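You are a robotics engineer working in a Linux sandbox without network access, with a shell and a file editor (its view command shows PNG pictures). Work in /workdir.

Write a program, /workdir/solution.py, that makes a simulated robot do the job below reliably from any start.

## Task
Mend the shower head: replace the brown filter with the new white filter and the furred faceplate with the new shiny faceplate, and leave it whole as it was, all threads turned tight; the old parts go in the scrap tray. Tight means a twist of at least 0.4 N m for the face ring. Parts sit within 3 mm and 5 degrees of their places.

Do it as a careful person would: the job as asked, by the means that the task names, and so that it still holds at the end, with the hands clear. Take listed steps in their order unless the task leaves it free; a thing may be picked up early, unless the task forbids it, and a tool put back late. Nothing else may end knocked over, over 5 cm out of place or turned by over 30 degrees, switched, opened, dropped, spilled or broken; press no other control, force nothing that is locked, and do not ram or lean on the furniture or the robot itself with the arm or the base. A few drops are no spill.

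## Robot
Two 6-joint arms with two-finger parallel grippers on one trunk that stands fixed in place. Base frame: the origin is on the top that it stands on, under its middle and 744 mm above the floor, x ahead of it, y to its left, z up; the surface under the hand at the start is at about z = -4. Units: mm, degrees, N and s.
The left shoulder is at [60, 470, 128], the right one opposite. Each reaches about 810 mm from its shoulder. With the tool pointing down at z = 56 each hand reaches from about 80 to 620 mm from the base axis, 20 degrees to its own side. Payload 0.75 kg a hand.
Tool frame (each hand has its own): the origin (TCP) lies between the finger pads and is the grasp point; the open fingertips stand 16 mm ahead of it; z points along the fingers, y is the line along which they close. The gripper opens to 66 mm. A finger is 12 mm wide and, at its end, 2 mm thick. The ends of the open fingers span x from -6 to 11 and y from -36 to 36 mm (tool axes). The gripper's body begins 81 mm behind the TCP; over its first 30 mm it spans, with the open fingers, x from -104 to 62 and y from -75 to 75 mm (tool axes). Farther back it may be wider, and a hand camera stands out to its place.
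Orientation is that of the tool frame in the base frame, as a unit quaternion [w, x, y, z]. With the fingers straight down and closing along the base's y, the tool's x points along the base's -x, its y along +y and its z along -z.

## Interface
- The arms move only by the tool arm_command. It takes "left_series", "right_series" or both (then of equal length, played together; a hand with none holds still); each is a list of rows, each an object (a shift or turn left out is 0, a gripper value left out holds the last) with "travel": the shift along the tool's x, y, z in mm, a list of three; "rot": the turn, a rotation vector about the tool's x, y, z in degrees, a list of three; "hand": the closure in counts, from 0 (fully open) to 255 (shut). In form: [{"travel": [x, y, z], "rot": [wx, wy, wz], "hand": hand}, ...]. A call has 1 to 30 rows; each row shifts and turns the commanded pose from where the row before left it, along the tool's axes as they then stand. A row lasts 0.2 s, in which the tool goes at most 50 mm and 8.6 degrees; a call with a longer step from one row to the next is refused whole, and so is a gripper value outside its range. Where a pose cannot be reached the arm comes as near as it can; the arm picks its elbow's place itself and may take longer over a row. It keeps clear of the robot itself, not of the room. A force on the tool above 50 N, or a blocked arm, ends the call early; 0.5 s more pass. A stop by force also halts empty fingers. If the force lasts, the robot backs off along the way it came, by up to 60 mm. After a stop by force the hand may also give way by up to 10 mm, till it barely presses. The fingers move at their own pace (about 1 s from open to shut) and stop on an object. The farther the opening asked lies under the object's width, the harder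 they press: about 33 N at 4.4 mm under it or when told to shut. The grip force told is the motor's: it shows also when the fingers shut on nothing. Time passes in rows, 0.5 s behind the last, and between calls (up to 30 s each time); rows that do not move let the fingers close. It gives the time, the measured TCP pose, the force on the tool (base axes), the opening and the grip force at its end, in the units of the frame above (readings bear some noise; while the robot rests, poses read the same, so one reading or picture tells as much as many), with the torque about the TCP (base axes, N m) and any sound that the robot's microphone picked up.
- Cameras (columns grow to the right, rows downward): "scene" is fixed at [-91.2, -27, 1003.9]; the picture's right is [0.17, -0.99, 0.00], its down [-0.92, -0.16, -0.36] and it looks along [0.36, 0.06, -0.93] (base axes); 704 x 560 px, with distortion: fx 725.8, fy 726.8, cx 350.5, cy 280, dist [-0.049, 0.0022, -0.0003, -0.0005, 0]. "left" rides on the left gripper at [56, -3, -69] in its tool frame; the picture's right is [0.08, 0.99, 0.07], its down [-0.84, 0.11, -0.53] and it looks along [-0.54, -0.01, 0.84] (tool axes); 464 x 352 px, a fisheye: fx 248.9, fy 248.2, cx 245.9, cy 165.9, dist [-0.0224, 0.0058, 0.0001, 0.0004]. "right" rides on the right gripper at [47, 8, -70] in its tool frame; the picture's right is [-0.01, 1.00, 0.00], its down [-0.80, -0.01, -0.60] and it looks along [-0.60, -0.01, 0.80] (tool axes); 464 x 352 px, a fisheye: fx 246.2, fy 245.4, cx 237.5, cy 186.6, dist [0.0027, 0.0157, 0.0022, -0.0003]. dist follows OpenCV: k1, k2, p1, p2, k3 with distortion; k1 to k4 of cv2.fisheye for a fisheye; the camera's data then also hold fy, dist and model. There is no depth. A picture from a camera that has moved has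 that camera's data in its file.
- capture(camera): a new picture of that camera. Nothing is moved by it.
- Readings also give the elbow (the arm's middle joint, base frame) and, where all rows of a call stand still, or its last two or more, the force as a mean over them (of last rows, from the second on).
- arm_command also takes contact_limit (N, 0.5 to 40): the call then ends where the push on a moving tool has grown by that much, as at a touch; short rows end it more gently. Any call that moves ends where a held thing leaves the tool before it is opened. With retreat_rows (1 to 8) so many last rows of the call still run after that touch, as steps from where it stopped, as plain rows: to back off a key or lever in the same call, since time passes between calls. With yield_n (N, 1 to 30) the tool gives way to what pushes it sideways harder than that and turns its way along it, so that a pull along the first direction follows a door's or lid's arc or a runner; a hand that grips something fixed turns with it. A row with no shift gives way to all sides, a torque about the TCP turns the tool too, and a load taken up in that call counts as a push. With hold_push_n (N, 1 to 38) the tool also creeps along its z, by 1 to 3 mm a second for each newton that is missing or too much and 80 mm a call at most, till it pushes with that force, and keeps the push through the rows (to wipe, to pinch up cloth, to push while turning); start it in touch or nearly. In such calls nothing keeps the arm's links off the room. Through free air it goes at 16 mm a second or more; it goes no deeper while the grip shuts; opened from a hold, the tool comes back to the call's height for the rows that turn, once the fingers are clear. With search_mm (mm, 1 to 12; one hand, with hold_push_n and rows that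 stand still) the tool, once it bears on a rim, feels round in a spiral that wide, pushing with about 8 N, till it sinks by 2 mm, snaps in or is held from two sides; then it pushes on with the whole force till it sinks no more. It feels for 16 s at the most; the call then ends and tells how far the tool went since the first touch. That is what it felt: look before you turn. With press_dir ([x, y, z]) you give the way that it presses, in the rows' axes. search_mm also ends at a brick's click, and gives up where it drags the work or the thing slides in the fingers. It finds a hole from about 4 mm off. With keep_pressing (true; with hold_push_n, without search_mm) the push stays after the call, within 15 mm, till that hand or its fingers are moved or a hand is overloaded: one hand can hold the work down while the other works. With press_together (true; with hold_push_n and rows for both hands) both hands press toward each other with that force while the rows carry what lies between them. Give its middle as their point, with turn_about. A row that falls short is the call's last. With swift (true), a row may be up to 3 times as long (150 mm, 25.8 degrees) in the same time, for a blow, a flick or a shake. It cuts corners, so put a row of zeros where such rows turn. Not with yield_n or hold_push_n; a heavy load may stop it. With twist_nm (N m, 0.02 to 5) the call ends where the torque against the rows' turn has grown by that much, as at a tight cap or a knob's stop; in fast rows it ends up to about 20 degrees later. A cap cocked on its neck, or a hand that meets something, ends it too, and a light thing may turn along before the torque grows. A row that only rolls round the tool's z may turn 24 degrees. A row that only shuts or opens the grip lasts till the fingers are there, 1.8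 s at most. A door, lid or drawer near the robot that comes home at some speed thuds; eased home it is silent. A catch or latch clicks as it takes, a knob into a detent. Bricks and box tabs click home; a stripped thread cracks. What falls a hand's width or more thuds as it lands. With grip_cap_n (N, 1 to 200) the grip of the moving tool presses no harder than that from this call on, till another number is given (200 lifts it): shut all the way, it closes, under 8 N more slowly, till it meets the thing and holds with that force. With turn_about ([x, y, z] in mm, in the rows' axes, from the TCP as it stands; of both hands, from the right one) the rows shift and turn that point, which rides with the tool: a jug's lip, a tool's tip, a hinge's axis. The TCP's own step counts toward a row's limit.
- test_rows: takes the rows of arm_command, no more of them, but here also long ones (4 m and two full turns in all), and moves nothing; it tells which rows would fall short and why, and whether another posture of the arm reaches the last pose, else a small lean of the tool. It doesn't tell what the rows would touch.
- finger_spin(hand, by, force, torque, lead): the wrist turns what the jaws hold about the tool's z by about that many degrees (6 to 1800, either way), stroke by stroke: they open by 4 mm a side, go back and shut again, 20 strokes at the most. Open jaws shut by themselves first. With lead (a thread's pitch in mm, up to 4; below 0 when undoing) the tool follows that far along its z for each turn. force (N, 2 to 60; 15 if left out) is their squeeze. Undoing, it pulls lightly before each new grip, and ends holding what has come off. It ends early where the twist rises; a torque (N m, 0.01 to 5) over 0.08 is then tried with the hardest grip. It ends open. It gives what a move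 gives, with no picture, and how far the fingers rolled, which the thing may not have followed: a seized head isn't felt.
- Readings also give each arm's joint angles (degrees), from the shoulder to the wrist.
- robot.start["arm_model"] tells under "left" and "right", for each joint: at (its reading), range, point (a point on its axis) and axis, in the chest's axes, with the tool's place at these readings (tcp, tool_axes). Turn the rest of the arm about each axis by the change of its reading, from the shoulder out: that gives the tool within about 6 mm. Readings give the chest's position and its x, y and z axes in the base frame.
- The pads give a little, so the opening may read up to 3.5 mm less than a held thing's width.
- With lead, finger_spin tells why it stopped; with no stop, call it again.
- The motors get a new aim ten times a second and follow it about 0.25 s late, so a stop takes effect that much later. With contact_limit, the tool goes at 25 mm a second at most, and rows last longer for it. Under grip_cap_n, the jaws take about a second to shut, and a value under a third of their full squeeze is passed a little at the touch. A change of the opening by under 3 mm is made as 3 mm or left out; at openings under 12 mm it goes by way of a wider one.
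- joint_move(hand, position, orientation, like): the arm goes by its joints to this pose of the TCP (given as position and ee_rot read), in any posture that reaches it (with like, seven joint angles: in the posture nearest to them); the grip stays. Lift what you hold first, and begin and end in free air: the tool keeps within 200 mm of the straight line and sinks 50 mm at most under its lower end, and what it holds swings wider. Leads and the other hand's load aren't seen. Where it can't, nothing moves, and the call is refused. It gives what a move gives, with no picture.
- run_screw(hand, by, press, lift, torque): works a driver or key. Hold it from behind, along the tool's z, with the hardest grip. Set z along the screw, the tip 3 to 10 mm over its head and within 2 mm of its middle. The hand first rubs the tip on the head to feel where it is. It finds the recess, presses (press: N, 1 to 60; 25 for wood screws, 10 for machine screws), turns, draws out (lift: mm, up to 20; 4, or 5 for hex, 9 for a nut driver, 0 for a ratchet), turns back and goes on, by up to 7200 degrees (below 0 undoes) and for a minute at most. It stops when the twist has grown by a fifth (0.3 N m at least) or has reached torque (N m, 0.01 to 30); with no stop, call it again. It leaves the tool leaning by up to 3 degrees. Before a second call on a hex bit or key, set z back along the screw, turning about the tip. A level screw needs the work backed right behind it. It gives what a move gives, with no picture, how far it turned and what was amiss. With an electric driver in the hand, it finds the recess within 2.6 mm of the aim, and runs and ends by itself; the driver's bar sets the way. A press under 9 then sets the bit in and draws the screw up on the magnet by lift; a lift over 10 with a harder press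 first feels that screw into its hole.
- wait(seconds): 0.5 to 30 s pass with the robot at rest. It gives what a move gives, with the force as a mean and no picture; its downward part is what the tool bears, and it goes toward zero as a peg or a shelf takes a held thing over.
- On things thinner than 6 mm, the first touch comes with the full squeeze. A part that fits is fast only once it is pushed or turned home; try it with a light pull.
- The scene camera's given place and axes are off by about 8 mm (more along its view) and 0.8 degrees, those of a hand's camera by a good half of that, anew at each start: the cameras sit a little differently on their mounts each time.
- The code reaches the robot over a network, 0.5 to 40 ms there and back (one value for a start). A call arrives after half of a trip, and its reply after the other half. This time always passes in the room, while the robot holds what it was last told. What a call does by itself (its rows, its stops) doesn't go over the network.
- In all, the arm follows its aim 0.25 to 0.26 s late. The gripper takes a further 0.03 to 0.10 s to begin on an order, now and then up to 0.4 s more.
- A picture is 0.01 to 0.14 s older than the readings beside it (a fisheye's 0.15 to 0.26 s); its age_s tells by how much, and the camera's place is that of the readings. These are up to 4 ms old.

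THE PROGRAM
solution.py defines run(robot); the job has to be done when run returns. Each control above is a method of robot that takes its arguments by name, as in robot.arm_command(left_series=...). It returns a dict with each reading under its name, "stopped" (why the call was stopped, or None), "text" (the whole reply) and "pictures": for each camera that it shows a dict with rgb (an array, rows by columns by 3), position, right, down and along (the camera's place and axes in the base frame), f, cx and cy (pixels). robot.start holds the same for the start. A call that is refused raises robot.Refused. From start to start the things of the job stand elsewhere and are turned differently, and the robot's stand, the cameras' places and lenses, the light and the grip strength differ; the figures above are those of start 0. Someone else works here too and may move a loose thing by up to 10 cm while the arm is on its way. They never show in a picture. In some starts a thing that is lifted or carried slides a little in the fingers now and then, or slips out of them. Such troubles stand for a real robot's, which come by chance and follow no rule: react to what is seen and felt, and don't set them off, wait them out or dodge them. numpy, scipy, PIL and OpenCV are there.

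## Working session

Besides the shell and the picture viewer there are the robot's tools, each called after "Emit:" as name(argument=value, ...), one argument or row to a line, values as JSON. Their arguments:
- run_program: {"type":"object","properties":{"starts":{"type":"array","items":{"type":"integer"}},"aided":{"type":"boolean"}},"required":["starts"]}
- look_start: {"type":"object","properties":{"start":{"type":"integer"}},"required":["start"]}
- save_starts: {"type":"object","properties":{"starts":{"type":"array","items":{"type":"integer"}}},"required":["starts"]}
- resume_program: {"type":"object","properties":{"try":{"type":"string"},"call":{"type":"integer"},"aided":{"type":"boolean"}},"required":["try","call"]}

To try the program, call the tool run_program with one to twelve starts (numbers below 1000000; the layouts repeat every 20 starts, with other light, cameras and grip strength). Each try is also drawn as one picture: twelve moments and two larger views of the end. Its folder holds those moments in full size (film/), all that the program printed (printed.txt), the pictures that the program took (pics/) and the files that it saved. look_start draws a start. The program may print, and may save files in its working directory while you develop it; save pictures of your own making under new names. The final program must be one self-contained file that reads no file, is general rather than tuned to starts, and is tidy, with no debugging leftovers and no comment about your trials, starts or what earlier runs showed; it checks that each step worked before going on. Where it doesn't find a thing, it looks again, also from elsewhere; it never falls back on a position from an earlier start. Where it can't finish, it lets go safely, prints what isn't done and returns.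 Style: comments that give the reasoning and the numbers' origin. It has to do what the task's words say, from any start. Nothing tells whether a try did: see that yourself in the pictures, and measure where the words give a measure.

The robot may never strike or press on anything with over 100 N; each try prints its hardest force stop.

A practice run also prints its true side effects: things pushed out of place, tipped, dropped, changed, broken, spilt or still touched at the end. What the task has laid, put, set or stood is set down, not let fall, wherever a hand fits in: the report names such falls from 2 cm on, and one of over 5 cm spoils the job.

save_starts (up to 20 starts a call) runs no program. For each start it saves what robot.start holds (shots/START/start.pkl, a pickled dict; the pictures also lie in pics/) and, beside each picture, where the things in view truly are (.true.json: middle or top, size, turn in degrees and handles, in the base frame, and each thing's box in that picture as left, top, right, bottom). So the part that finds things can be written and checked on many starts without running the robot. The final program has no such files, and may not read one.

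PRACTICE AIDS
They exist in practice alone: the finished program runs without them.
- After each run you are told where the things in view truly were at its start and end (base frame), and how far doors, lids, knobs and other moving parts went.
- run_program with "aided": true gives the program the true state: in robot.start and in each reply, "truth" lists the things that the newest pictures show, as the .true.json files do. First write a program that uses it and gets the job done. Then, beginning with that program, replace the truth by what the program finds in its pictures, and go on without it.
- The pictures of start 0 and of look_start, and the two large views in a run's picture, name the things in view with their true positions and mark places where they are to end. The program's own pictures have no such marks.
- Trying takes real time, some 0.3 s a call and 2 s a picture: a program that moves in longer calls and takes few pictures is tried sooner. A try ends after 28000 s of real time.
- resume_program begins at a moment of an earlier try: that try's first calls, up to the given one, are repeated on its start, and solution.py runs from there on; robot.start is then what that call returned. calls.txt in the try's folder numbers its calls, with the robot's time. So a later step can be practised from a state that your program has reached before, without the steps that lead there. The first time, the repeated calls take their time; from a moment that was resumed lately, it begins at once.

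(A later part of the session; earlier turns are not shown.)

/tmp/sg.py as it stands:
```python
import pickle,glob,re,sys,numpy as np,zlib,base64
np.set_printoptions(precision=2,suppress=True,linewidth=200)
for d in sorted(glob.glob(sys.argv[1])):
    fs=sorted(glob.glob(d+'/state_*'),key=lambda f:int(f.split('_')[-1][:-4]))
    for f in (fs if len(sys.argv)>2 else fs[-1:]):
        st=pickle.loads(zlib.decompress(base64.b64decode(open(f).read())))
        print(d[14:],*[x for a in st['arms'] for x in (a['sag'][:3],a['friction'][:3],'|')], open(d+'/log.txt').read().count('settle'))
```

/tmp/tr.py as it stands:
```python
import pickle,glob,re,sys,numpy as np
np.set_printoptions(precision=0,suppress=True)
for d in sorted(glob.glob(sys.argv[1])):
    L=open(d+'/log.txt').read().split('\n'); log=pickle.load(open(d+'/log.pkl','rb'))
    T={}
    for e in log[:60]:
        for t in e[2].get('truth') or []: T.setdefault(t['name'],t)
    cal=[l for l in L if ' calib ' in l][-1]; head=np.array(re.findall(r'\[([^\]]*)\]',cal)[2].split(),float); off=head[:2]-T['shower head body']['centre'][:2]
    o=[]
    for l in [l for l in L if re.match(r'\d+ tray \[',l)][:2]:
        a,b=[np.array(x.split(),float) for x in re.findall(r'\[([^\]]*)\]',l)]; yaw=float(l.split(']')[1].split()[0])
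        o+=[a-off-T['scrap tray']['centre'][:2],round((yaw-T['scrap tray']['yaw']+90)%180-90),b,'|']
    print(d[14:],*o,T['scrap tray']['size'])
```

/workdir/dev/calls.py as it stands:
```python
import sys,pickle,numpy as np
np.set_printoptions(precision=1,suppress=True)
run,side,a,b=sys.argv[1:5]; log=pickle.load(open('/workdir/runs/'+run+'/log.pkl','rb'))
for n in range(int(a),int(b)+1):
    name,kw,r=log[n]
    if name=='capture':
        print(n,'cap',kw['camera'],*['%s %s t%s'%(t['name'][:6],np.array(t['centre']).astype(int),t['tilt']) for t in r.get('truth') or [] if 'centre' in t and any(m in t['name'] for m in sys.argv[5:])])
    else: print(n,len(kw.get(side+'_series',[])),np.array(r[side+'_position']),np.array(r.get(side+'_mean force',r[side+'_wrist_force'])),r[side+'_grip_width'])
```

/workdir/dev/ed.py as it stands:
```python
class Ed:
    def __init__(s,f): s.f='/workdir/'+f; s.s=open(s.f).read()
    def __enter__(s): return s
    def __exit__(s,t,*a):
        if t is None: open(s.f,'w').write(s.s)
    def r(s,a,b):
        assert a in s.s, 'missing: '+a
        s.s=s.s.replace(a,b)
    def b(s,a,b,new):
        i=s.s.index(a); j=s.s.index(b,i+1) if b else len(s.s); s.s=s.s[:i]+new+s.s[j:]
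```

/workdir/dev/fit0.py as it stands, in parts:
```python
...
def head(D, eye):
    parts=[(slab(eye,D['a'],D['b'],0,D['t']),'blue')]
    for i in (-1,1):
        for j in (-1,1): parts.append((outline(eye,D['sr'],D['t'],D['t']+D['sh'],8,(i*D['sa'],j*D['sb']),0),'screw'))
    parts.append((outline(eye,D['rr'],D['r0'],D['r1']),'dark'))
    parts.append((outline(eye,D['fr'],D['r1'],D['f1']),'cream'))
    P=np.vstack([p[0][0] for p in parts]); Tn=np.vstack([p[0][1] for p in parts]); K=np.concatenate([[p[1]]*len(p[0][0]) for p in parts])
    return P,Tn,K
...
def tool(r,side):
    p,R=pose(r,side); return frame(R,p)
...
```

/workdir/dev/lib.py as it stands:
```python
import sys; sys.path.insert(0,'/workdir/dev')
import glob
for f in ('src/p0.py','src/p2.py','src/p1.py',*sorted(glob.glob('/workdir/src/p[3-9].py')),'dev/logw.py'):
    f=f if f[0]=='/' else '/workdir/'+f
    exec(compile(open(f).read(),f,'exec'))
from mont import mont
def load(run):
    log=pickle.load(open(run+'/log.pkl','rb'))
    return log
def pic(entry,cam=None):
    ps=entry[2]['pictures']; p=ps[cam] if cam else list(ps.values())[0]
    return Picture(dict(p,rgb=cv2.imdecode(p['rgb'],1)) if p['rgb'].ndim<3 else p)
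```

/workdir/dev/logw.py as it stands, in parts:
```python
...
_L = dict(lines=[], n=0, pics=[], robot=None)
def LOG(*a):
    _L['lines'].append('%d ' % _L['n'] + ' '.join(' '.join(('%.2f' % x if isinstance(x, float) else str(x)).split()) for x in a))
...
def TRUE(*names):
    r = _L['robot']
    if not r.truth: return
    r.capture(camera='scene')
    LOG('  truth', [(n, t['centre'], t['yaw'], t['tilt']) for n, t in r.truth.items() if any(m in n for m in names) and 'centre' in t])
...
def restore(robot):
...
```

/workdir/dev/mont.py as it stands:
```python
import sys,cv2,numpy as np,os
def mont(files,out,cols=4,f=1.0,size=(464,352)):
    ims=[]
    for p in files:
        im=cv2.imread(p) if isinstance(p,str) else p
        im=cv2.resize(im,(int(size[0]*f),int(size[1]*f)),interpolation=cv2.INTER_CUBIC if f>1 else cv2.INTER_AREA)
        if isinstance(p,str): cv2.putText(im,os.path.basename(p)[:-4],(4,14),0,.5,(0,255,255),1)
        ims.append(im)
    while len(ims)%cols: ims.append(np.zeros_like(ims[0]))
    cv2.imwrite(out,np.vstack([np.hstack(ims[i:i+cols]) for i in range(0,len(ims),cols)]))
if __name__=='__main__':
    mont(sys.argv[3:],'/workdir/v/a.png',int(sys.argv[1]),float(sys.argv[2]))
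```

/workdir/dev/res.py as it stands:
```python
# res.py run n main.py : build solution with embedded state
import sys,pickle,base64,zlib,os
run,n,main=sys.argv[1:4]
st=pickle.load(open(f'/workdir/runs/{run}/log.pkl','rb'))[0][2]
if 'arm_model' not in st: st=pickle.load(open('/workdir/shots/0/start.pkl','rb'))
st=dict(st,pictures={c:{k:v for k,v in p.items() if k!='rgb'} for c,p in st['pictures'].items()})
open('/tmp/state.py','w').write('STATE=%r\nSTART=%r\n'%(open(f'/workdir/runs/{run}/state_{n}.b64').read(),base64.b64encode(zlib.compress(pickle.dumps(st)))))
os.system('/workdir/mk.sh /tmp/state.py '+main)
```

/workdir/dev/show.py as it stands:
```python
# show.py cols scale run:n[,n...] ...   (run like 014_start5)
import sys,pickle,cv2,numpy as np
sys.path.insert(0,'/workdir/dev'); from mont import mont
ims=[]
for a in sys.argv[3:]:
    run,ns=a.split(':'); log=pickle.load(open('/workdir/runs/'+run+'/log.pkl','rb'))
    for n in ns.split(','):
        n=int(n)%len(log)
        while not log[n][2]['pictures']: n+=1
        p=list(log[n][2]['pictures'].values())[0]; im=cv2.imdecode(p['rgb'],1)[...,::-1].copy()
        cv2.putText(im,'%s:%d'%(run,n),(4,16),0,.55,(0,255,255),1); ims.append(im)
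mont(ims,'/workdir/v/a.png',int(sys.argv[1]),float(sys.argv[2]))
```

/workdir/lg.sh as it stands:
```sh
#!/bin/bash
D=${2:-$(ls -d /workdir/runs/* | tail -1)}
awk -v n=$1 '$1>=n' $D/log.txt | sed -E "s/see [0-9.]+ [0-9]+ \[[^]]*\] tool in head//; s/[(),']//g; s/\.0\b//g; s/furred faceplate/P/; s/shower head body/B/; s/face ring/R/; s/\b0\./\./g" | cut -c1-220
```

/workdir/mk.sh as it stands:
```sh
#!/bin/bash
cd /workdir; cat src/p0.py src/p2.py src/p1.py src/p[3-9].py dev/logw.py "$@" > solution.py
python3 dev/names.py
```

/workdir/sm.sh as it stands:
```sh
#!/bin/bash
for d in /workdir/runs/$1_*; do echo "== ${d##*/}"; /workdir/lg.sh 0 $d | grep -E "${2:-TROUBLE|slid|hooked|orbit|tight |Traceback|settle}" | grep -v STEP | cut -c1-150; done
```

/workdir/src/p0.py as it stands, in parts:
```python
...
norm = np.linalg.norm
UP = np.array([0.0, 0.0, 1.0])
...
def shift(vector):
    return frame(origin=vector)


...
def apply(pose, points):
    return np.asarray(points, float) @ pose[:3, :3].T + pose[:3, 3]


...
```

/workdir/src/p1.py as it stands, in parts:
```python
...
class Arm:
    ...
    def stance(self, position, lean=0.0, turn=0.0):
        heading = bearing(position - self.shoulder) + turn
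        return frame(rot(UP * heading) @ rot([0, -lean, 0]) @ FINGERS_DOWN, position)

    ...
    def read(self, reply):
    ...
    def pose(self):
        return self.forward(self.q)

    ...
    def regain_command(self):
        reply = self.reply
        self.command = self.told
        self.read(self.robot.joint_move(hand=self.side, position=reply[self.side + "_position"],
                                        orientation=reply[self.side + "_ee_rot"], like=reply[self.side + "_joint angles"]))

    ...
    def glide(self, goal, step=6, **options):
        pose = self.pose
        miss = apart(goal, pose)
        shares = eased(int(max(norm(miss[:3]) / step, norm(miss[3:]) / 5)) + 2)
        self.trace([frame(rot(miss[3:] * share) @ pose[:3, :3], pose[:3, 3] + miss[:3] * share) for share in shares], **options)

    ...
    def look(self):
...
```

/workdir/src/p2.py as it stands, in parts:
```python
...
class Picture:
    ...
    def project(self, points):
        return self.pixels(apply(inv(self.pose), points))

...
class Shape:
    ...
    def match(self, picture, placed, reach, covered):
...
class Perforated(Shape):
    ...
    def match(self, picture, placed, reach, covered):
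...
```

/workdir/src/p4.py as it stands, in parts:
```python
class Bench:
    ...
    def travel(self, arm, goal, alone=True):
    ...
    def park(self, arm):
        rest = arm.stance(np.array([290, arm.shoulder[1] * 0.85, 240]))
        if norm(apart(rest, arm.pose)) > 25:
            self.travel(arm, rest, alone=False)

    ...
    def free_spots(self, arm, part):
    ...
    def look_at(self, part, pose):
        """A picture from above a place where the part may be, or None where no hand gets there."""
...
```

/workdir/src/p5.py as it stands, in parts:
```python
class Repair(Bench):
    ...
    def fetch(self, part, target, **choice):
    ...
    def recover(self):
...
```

Emit:
run_program(
  starts=[115,116,114],
  aided=true,
)

```text
start 115: the program ran to its end; ended at 926 s after 441 calls; force stops 0; side effects: none; picture: runs/043_start115/film.png
truly, at the start (base frame, mm): white filter middle [329.0, -243.0, 24.0], turned 2.0 degrees; shiny faceplate middle [343.0, -151.0, 6.0], turned 89.0 degrees; face ring middle [323.0, -27.0, 90.0], turned -79.0 degrees; furred faceplate middle [323.0, -27.0, 101.0], turned -79.0 degrees; scrap top [162.0, 143.0, 0.0], turned -56.0 degrees; shower head body middle [323.0, -27.0, 48.0], turned -79.0 degrees; leaflet middle [541.0, -31.0, 128.0], turned -86.0 degrees; scrap tray middle [162.0, 143.0, 11.0], turned -56.0 degrees
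truly, at the end (base frame, mm): shiny faceplate middle [322.0, -27.0, 101.0], turned 101.0 degrees; face ring middle [323.0, -27.0, 90.0], turned 158.0 degrees; brown filter middle [182.0, 112.0, 28.0], turned -79.0 degrees; furred faceplate middle [142.0, 168.0, 10.0], turned -69.0 degrees; scrap top [163.0, 140.0, 0.0], turned -56.0 degrees; scrap tray middle [163.0, 140.0, 11.0], turned -56.0 degrees; shower head body middle [323.0, -27.0, 48.0], turned -83.0 degrees
Could not fit the shiny faceplate: the shiny faceplate is not where it was
The shower head is mended.

start 116: the program ran to its end; ended at 1022 s after 489 calls; force stops 0; side effects: none; picture: runs/043_start116/film.png
truly, at the start (base frame, mm): white filter middle [299.0, -221.0, 21.0], turned -175.0 degrees; shiny faceplate middle [155.0, -79.0, 3.0], turned 84.0 degrees; face ring middle [302.0, -25.0, 90.0], turned -97.0 degrees; furred faceplate middle [302.0, -25.0, 102.0], turned -97.0 degrees; scrap top [179.0, 240.0, -3.0], turned -113.0 degrees; shower head body middle [302.0, -25.0, 46.0], turned -97.0 degrees; leaflet middle [548.0, 8.0, 132.0], turned -92.0 degrees; scrap tray middle [179.0, 240.0, 7.0], turned -113.0 degrees
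truly, at the end (base frame, mm): white filter middle [302.0, -25.0, 77.0], turned -151.0 degrees; shiny faceplate middle [302.0, -25.0, 102.0], turned 65.0 degrees; face ring middle [302.0, -25.0, 90.0], turned -8.0 degrees; brown filter middle [168.0, 209.0, 25.0], turned -81.0 degrees; furred faceplate middle [195.0, 275.0, 7.0], turned -147.0 degrees; scrap top [180.0, 239.0, -3.0], turned -113.0 degrees; scrap tray middle [180.0, 239.0, 7.0], turned -113.0 degrees; shower head body middle [302.0, -25.0, 46.0], turned -100.0 degrees
Could not fit the white filter: the white filter is not where it was
The shower head is mended.

start 114: the program ran to its end; ended at 817 s after 399 calls; force stops 0; side effects: none; picture: runs/043_start114/film.png
truly, at the start (base frame, mm): white filter middle [235.0, -75.0, 17.0], turned -116.0 degrees; shiny faceplate middle [138.0, -203.0, 1.0], turned -162.0 degrees; face ring middle [231.0, 33.0, 78.0], turned -87.0 degrees; furred faceplate middle [231.0, 33.0, 88.0], turned -87.0 degrees; scrap top [154.0, 280.0, -4.0], turned -56.0 degrees; leaflet middle [425.0, -16.0, 115.0], turned -94.0 degrees; shower head body middle [231.0, 33.0, 39.0], turned -87.0 degrees; scrap tray middle [154.0, 280.0, 6.0], turned -56.0 degrees
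truly, at the end (base frame, mm): shiny faceplate middle [231.0, 33.0, 88.0], turned -165.0 degrees; face ring middle [231.0, 33.0, 78.0], turned 141.0 degrees; brown filter middle [171.0, 246.0, 21.0], turned -33.0 degrees; furred faceplate middle [133.0, 305.0, 5.0], turned -74.0 degrees; scrap top [157.0, 273.0, -4.0], turned -56.0 degrees; scrap tray middle [157.0, 273.0, 6.0], turned -56.0 degrees; shower head body middle [231.0, 33.0, 39.0], turned -90.0 degrees; leaflet middle [425.0, -16.0, 115.0], turned -94.0 degrees
The shower head is mended.
```

```bash
cd /workdir && python3 /tmp/tr.py 'runs/043*' | tr -d '.'; ./sm.sh 043; python3 /tmp/sg.py 'runs/043*'
```

```text
114 [ 5 -3] 0 [175 123] | [-2 -0] 1 [175 121] | [1760, 1230, 300]
115 [ 1 -3] 0 [171 127] | [2 2] 0 [172 128] | [1730, 1280, 300]
116 [ -6 -12] 1 [151 125] | [-5 -2] 1 [168 124] | [1680, 1250, 290]
== 043_start114
236 slid white filter True [ .52 -.3 -1.34] [. .]
295 slid shiny faceplate True [ .85 .03 -.68] [ .11 -.74]
326 hooked [-.26 .81 -8.97] [ .6 -1.96 -1.19]
392 tight .13 [. .1 .42 .63 .71 .79]
== 043_start115
246 slid white filter True [.43 .66 .04] [. .]
279 TROUBLE the shiny faceplate is not where it was
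322 slid shiny faceplate True [-.43 -.02 .21] [.08 .26]
355 hooked [ .28 .11 -7.37] [ 1.62 .89 -.45]
434 tight .15 [. .17 .53 .65 .77]
== 043_start116
238 TROUBLE the white filter is not where it was
288 slid white filter True [-.1 .16 -.13] [. .]
343 slid shiny faceplate True [.16 .22 .56] [.44 .29]
378 hooked [ .41 1.08 -8.36] [ .44 .1 -.61]
482 tight .15 [. .13 .47 .54 .64 .65 .66 .63 .55 .53 .49 .48 .36 .21 .21 .28 .54 .65 .77]
114 [ 0.02  0.03 -0.37] [0.33 0.06 0.42] | [ 0.04  0.09 -0.54] [ 0.24 -0.03  0.49] | 0
115 [ 0.08  0.26 -0.6 ] [0.36 0.07 0.3 ] | [ 0.04  0.06 -0.42] [0.31 0.02 0.52] | 0
116 [-0.11  0.29 -0.62] [ 0.26 -0.01  0.44] | [-0.03  0.17 -0.62] [ 0.35 -0.01  0.44] | 0
```

```bash
cd /workdir && cat > dev/moved.py <<'E'
import pickle,glob,sys,numpy as np
for d in sorted(glob.glob('/workdir/runs/'+sys.argv[1])):
    log=pickle.load(open(d+'/log.pkl','rb')); L=open(d+'/log.txt').read().split('\n'); last={}
    for n,e in enumerate(log):
        if e[0] not in('capture','start'): continue
        for t in e[2].get('truth') or []:
            if t['name'] in ('scrap tray','leaflet'):
                k,c=last.get(t['name'],(n,t['centre']))
                if np.abs(np.subtract(c,t['centre'])).max()>1: print(d[-8:],t['name'],k,n,np.subtract(t['centre'],c),[l[:70] for l in L if l and l.split()[0].isdigit() and k<=int(l.split()[0])<=n and 'see' not in l][:4])
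                last[t['name']]=n,t['centre']
E
python3 dev/moved.py '04[03]*'
```

```text
start103 scrap tray 155 163 [ 2. -2.  0.] ['159 down furred faceplate 4 [ 1.07 -1.94 0.02] [ 0.46 -0.54 15.28]', '163 STEP scrap the brown filter', '163 SITS brown filter [0. 0. 0.] 0.00 25', '163 pull plan 9.64']
start109 scrap tray 204 212 [ 1. -2.  0.] ['208 down brown filter 4 [ 0.55 -1.78 -0.78] [-0.39 1.19 9.65]']
start114 scrap tray 136 145 [ 2. -4.  0.] ['141 down furred faceplate 7 [ 1.9 -4.07 -2.53] [-1.53 2.98 23.27]', '145 STEP scrap the brown filter', '145 SITS brown filter [0. 0. 0.] 0.00 40', '145 pull plan 24.51']
start114 scrap tray 184 192 [ 1. -3.  0.] ['188 down brown filter 4 [ 1.29 -3.04 -1.12] [0.21 0.69 7.94]']
start115 scrap tray 148 156 [ 0. -2.  0.] ['152 down furred faceplate 4 [ 0.64 -1.51 -0.74] [ 1. -1.44 12.17]', '156 STEP scrap the brown filter', '156 SITS brown filter [0. 0. 0.] 0.00 40', '156 pull plan 9.28']
```

```bash
cd /workdir && cat > dev/slides.py <<'E'
import pickle,glob,sys,re,numpy as np
for d in sorted(glob.glob('/workdir/runs/'+sys.argv[1])):
    L=open(d+'/log.txt').read().split('\n'); held=None
    for l in L:
        m=re.match(r'(\d+) closed (\w+ \w+)',l)
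        if m: held=m.group(2); at=m.group(1)
        if re.match(r'\d+ (down|slid|hooked|undo|screw|tight|TROUBLE|!)',l): held=None
        if re.match(r'\d+ trial',l): held='face ring'
        m=re.match(r'(\d+) see (\w+ \w+) ([\d.]+) \d+ \[(.*)\]',l)
        if m and m.group(2)==held:
            v=np.array(m.group(4).split(),float)
            if np.linalg.norm(v[:3])>3.5 or np.linalg.norm(v[3:])>5: print(d[14:],at,l)
E
python3 dev/slides.py '0[34][0238]*'; python3 dev/calls.py 038_start10 left 141 147 furred
```

```text
030_start12 181 192 see brown filter 1.00 51 [ 1.44 -2.79 -0.51 -4.55 -2.63 0.06]
030_start14 186 203 see brown filter 0.96 49 [ 3.74 -8.29 0.25 -10.3 -4.61 -0.15]
030_start15 240 244 see white filter 0.80 37 [ -1.49 -2.17 -10.42 -2.9 1.92 -0.02]
030_start16 232 236 see white filter 0.88 37 [-0.97 -0.93 -3.29 -2.8 2.04 -0.01]
038_start10 206 215 see brown filter 0.94 49 [ 3.32 -4.78 0.06 -5.26 -3.93 0.01]
038_start17 160 177 see brown filter 0.96 46 [ 2.31 -7.72 -1.68 -7.52 -2.08 0.04]
038_start18 174 184 see brown filter 0.92 49 [ 1.48 -4.16 -0.51 -4.31 -1.99 0.33]
038_start19 178 188 see brown filter 0.94 46 [ 2.32 -2.58 -1.2 -2.3 -1.89 0.05]
040_start10 191 203 see brown filter 0.92 45 [ 4.05 -5.77 0.01 -5.35 -4.25 0.04]
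040_start103 183 202 see brown filter 0.96 49 [ 3.21 -5.73 -0.53 -5.45 -2.67 0.01]
040_start103 240 244 see white filter 0.86 38 [ 2.06 -2.27 -1.82 -1.85 0.33 -0.23]
040_start104 179 192 see brown filter 0.88 44 [ 2.36 -3.05 -0.27 -3.65 -2.13 -0.06]
040_start106 179 198 see brown filter 0.96 50 [ 4.8 -4.04 -1.84 -4.31 -4.21 -0.04]
040_start107 181 193 see brown filter 0.87 45 [ 0.67 -6.73 0.14 -7.64 -0.87 -0.24]
040_start108 183 196 see brown filter 0.92 49 [ 2.32 -3.49 -0.63 -3.95 -2.95 0.01]
040_start108 235 239 see white filter 0.77 33 [ 1.06 0.07 -3.35 0.27 1.69 -0.01]
040_start109 256 260 see white filter 0.84 36 [-1.01 -1.37 -3.44 -3.75 0.41 -0.07]
040_start111 172 184 see brown filter 0.92 45 [ 2.75 -2.91 -1.63 -2.91 -2.5 -0.07]
042_start101 183 196 see brown filter 0.90 46 [ 2.71 -3.4 -0.21 -5.68 -3.88 0.46]
042_start102 170 184 see brown filter 0.79 41 [ 1.13 -7.35 -0.8 -8.76 -0.62 0.09]
042_start105 195 208 see brown filter 0.94 48 [ 2.4 -3.44 -1.37 -3.32 -2.03 0.1 ]
042_start113 195 208 see brown filter 0.84 42 [ 0.53 -5.4 0.56 -7.08 -0.7 0.01]
042_start114 158 171 see brown filter 0.96 50 [ 2.98 -3.03 -0.4 -4.23 -3.75 0.93]
042_start117 161 176 see brown filter 0.91 48 [ 1.58 -6.43 -4.88 -5.21 -1.2 -0.03]
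042_start118 192 205 see brown filter 0.90 47 [ 3.31 -6.04 -0.37 -6.13 -3.86 0.98]
042_start118 238 242 see white filter 0.83 35 [-0.98 -3.26 -1.49 -4.34 2.14 0.01]
141 3 [292.1 -51.8 119. ] [  4.7 -11.9   0.4] 66.1
142 9 [291.3 -50.7 120.4] [ 1.9 -5.3 -0.1] 44.1
143 7 [291.5 -51.6 120.6] [ 2.  -5.8  0.1] 43.8
144 8 [292.  -51.3 138.1] [-6.  13.8 -3.8] 43.8
145 5 [292.2 -51.6 162. ] [-5.8 14.  -4.5] 0.0
146 cap scene furred [289 -57 104] t0
147 0 [292.2 -51.6 162. ] [ 2.1 -5.   2. ] 0.0
```

```bash
cd /workdir && cat > /tmp/ed1.py <<'E'
import sys; sys.path.insert(0,'/workdir/dev')
from ed import Ed
with Ed('src/p5.py') as e:
    e.r('''        for depth in range(-2, 20, 3):
            arm.glide(shift(UP * -depth) @ tool, step=3, free=False)
            if arm.pose[2, 3] > tool[2, 3] - depth + 2.0:
''', '''        idle = max(arm.force[2], 4)
        for depth in range(-2, 20, 3):
            arm.glide(shift(UP * -depth) @ tool, step=3, free=False)
            if arm.pose[2, 3] > tool[2, 3] - depth + 2.0 or arm.force[2] > idle + 6:
''')
E
python3 /tmp/ed1.py; cat > dev/e11.py <<'E'
def main(robot):
    self = restore(robot); rng = np.random.default_rng(1)
    for k in range(12):
        part = (self.new_plate, self.ring, self.new_filter)[k % 3]
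        TRUE(part.name); t = robot.truth[part.name]
        if t['tilt'] > 10: continue
        part.pose = shift([*t['centre'][:2], self.table])
        try:
            spot = self.free_spots(self.right, part)[0]
            arm, give = self.fetch(part, shift(spot)); self.travel(arm, shift([0, -40, 0]) @ give)
            arm.load = None; p = arm.command
            rows = [{'travel': (p[:3, :3].T @ [0, 12, 0]).tolist()} for _ in range(8)]; rows[2]['hand'] = 0
            arm.read(robot.arm_command(**{arm.side + '_series': rows})); arm.regain_command(); robot.wait(seconds=5); self.park(arm)
            TRUE(part.name); t = robot.truth[part.name]; LOG('DROP', part.name, np.array(t['centre']) - spot, t['tilt'])
            part.pose = shift([*t['centre'][:2], self.table]); self.look_at(part, part.pose); self.park(self.right); self.park(self.left)
        except Trouble as e: LOG('TROUBLE', e); self.recover()
E
grep STEP runs/043_start114/log.txt | sed -n 3p
```

```text
117 STEP scrap the furred faceplate
```

```bash
cd /workdir && python3 dev/res.py 043_start114 117 dev/e11.py
```

```text
(no output)
```

Emit:
resume_program(
  try="043_start114",
  call=117,
  aided=true,
)

```text
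start 114: the program ran to its end; ended at 427 s after 85 calls; force stops 0; side effects: none; picture: runs/044_start114/film.png
truly, at the start (base frame, mm): white filter middle [235.0, -75.0, 17.0], turned -116.0 degrees; shiny faceplate middle [138.0, -203.0, 1.0], turned -162.0 degrees; face ring middle [231.0, 33.0, 78.0], turned -87.0 degrees; furred faceplate middle [231.0, 33.0, 88.0], turned -87.0 degrees; scrap top [154.0, 280.0, -4.0], turned -56.0 degrees; leaflet middle [425.0, -16.0, 115.0], turned -94.0 degrees; shower head body middle [231.0, 33.0, 39.0], turned -87.0 degrees; scrap tray middle [154.0, 280.0, 6.0], turned -56.0 degrees
truly, at the end (base frame, mm): white filter middle [247.0, -170.0, 7.0], turned 178.0 degrees; shiny faceplate middle [112.0, -84.0, 1.0], turned -72.0 degrees; face ring middle [176.0, -186.0, -1.0], turned 137.0 degrees; furred faceplate middle [230.0, 33.0, 88.0], turned -85.0 degrees; scrap top [154.0, 280.0, -4.0], turned -56.0 degrees; scrap tray middle [154.0, 280.0, 6.0], turned -56.0 degrees; shower head body middle [231.0, 33.0, 39.0], turned -85.0 degrees; leaflet middle [425.0, -16.0, 115.0], turned -94.0 degrees
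```

```bash
cd /workdir && ./lg.sh 0 | grep -E 'DROP|TROUB|!|Error' | cut -c1-150
```

```text
18 ! arm_command 301.70 {heard: thud}
22 DROP shiny faceplate [-8. -4. 5.58] 180
46 ! arm_command 362.10 {heard: thud}
50 DROP R [-24. -6. 3.58] 180
69 ! arm_command 408.50 {heard: thud}
73 DROP white filter [ 7. -70. 11.58] 90
```

```bash
cd /workdir && python3 dev/show.py 2 1.4 044_start114:23,51,74,-1
```

```text
(no output)
```

View /workdir/v/a.png

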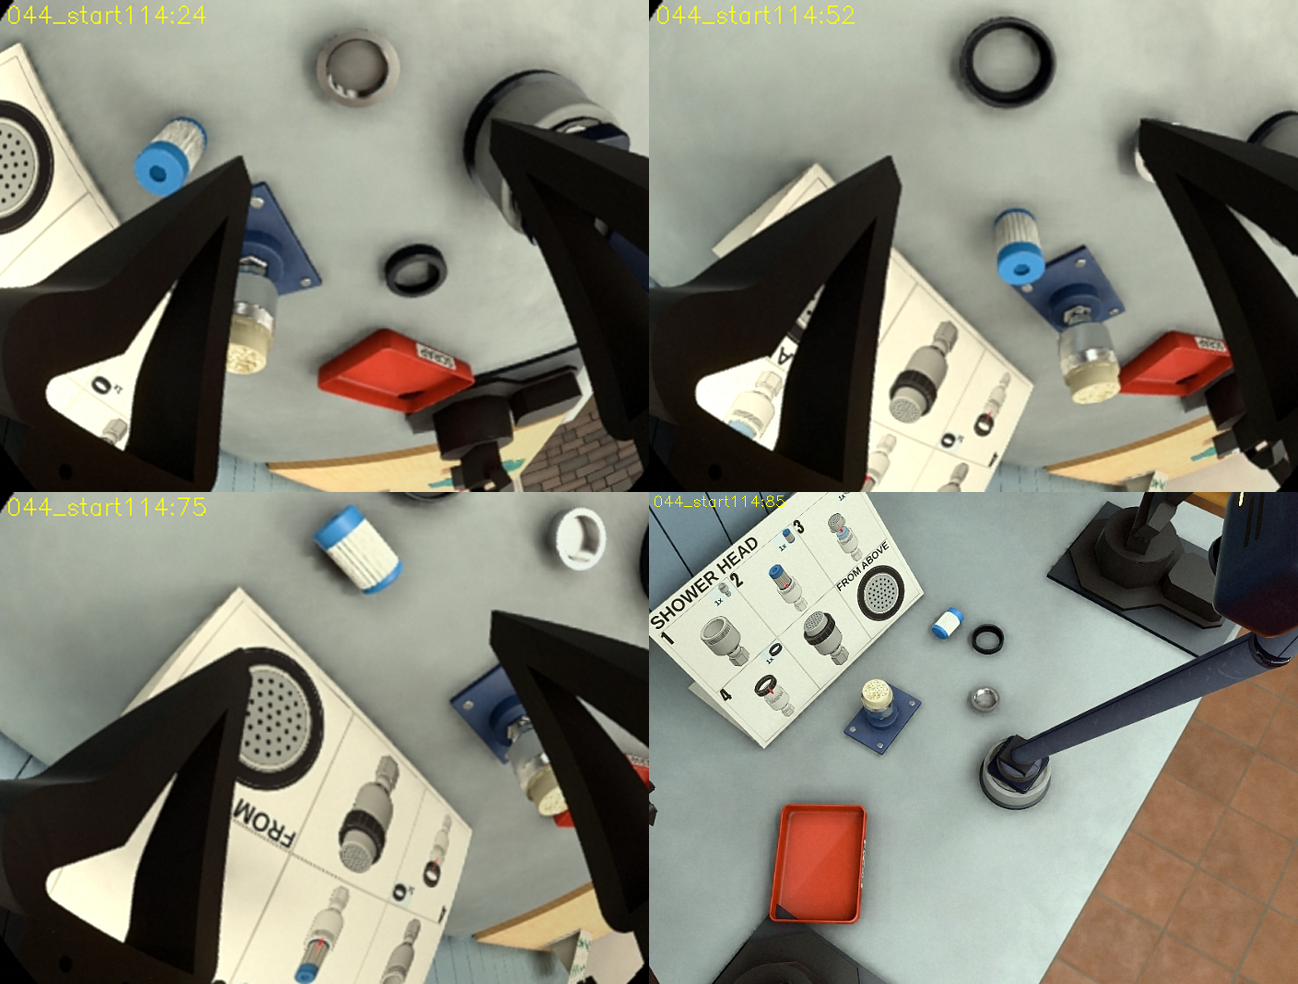

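```bash
cd /workdir && tail -2 runs/044_start114/calls.txt; cat > dev/e12.py <<'E'
def main(robot):
    self = restore(robot); out = []
    for a in self.arms: a.regain_command()
    arm = self.right
    for part in (self.new_plate, self.ring, self.new_filter):
        TRUE(part.name); c = np.array(robot.truth[part.name]['centre'])
        for up, d, turn in ((-45, 165, 0), (-10, 170, 0), (-70, 160, 0), (-45, 165, -40), (-20, 165, -70), (-45, 200, -20), (-30, 130, -30)):
            tool = arm.stance(c, 0, turn) @ shift(-apply(arm.mount, [0, up, d]))
            self.travel(arm, tool); P = arm.look(); out.append((part.name, _L['n'], P.pose, P.blind, c))
    pickle.dump((out, self.size, self.head.pose), open('views.pkl', 'wb'))
E
python3 dev/res.py 043_start114 117 dev/e12.py
```

```text
201 426.9 s capture
202 427.0 s capture
```

Emit:
resume_program(
  try="044_start114",
  call=202,
  aided=true,
)

```text
start 114: the program ran to its end; ended at 483 s after 48 calls; force stops 0; side effects: none; picture: runs/045_start114/film.png
truly, at the start (base frame, mm): white filter middle [235.0, -75.0, 17.0], turned -116.0 degrees; shiny faceplate middle [138.0, -203.0, 1.0], turned -162.0 degrees; face ring middle [231.0, 33.0, 78.0], turned -87.0 degrees; furred faceplate middle [231.0, 33.0, 88.0], turned -87.0 degrees; scrap top [154.0, 280.0, -4.0], turned -56.0 degrees; leaflet middle [425.0, -16.0, 115.0], turned -94.0 degrees; shower head body middle [231.0, 33.0, 39.0], turned -87.0 degrees; scrap tray middle [154.0, 280.0, 6.0], turned -56.0 degrees
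truly, at the end (base frame, mm): white filter middle [260.0, -167.0, 7.0], turned -162.0 degrees; shiny faceplate middle [112.0, -84.0, 1.0], turned -72.0 degrees; face ring middle [215.0, -180.0, -1.0], turned -43.0 degrees; furred faceplate middle [230.0, 33.0, 88.0], turned -85.0 degrees; scrap top [154.0, 280.0, -4.0], turned -56.0 degrees; shower head body middle [231.0, 33.0, 39.0], turned -85.0 degrees; leaflet middle [425.0, -16.0, 115.0], turned -94.0 degrees; scrap tray middle [154.0, 280.0, 6.0], turned -56.0 degrees
```

```bash
cd /workdir && python3 - <<'E'
exec(open('/workdir/dev/lib.py').read())
log=load('runs/045_start114'); out,size,head=pickle.load(open('runs/045_start114/views.pkl','rb')); ims=[]
for name,n,pose,blind,c in out:
    P=pic(log[n]); P.pose=pose; u=P.project(c)
    ims.append(cv2.resize(cv2.getRectSubPix(P.rgb[...,::-1].astype(np.uint8),(130,130),tuple(u)),None,fx=1.5,fy=1.5,interpolation=cv2.INTER_CUBIC))
cv2.imwrite('v/a.png',np.vstack([np.hstack(ims[i:i+7]) for i in (0,7,14)]))
E
```

```text
(no output)
```

View /workdir/v/a.png

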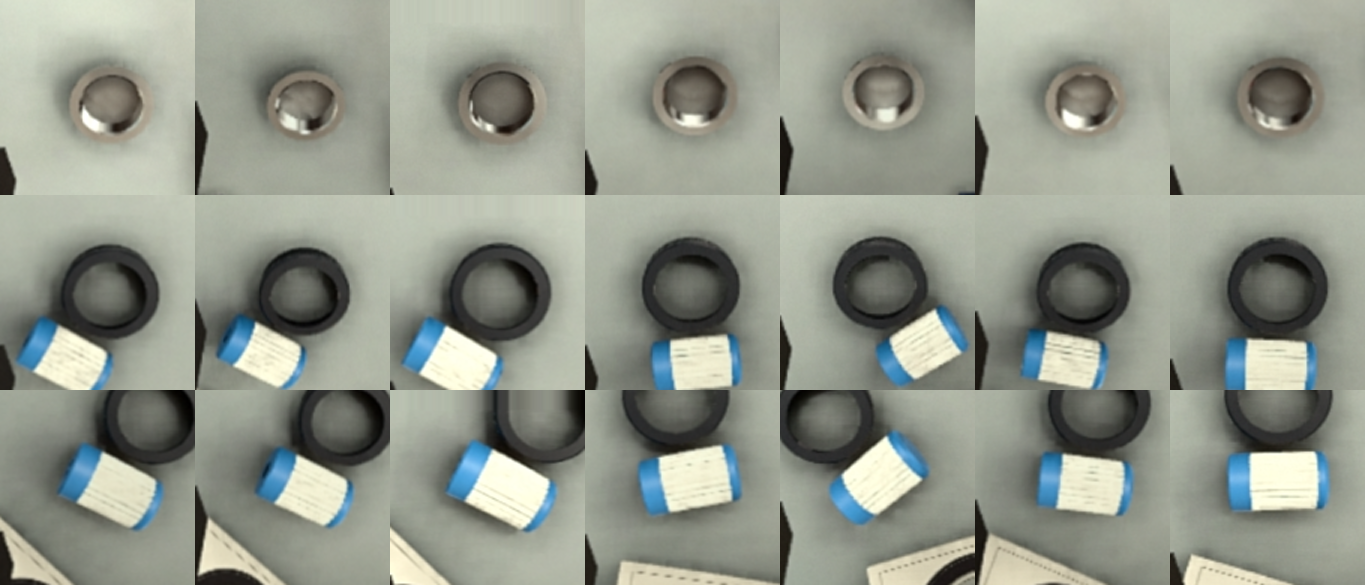

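```bash
cd /workdir && python3 dev/calls.py 045_start114 right 1 22 ring | cut -c1-70; python3 - <<'E'
import pickle
log=pickle.load(open('/workdir/runs/044_start114/log.pkl','rb'))
print([(n,t['centre'],t['tilt']) for n,e in enumerate(log) if n>48 and e[0]=='capture' for t in e[2]['truth'] if 'ring' in t['name']][::3])
E
```

```text
1 0 [ 296.  -407.7  237.3] [4.9 2.5 3. ] 66.0
2 0 [ 295.9 -407.7  237.3] [5.1 2.1 3.4] 66.0
3 0 [ 296.1 -407.9  236.4] [ 0.2 -0.4  1.8] 66.0
4 cap scene face r [ 215 -180   -1] t0
5 20 [ 100.9 -105.6  138.2] [ 0.2 -6.8 -1.5] 66.0
6 cap right face r [ 215 -180   -1] t0
7 5 [  93.8 -134.3  139. ] [1.4 7.  0.8] 66.0
8 cap right face r [ 215 -180   -1] t0
9 6 [109.5 -83.5 138. ] [-1.2 -6.9 -2.1] 66.0
10 cap right face r [ 215 -180   -1] t0
11 12 [ 91.6 -89.  138.5] [1.1 8.4 0.7] 66.0
12 cap right face r [ 215 -180   -1] t0
13 10 [ 70.7 -74.1 139.3] [ 0.7 -7.3 -1.9] 66.0
14 cap right face r [ 215 -180   -1] t0
15 14 [  82.2 -115.1  138.9] [-0.8  5.7 -0.2] 66.0
16 cap right face r [ 215 -180   -1] t0
17 6 [ 99.3 -86.7 138.2] [-0.7 -7.1 -1.7] 66.0
18 cap right face r [ 215 -180   -1] t0
19 cap scene face r [ 215 -180   -1] t0
20 10 [ 198.2 -196.6  138.4] [1.7 6.8 0.6] 66.0
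21 cap right face r [ 215 -180   -1] t0
22 5 [ 181.7 -221.5  138.8] [3.9 5.4 0.7] 66.0
[(50, [176.0, -186.0, -1.0], 180), (57, [176.0, -186.0, -1.0], 180), (73, [176.0, -186.0, -1.0], 180), (78, [176.0, -186.0, -1.0], 180), (81, [176.0, -186.0, -1.0], 180), (84, [176.0, -186.0, -1.0], 180)]
```

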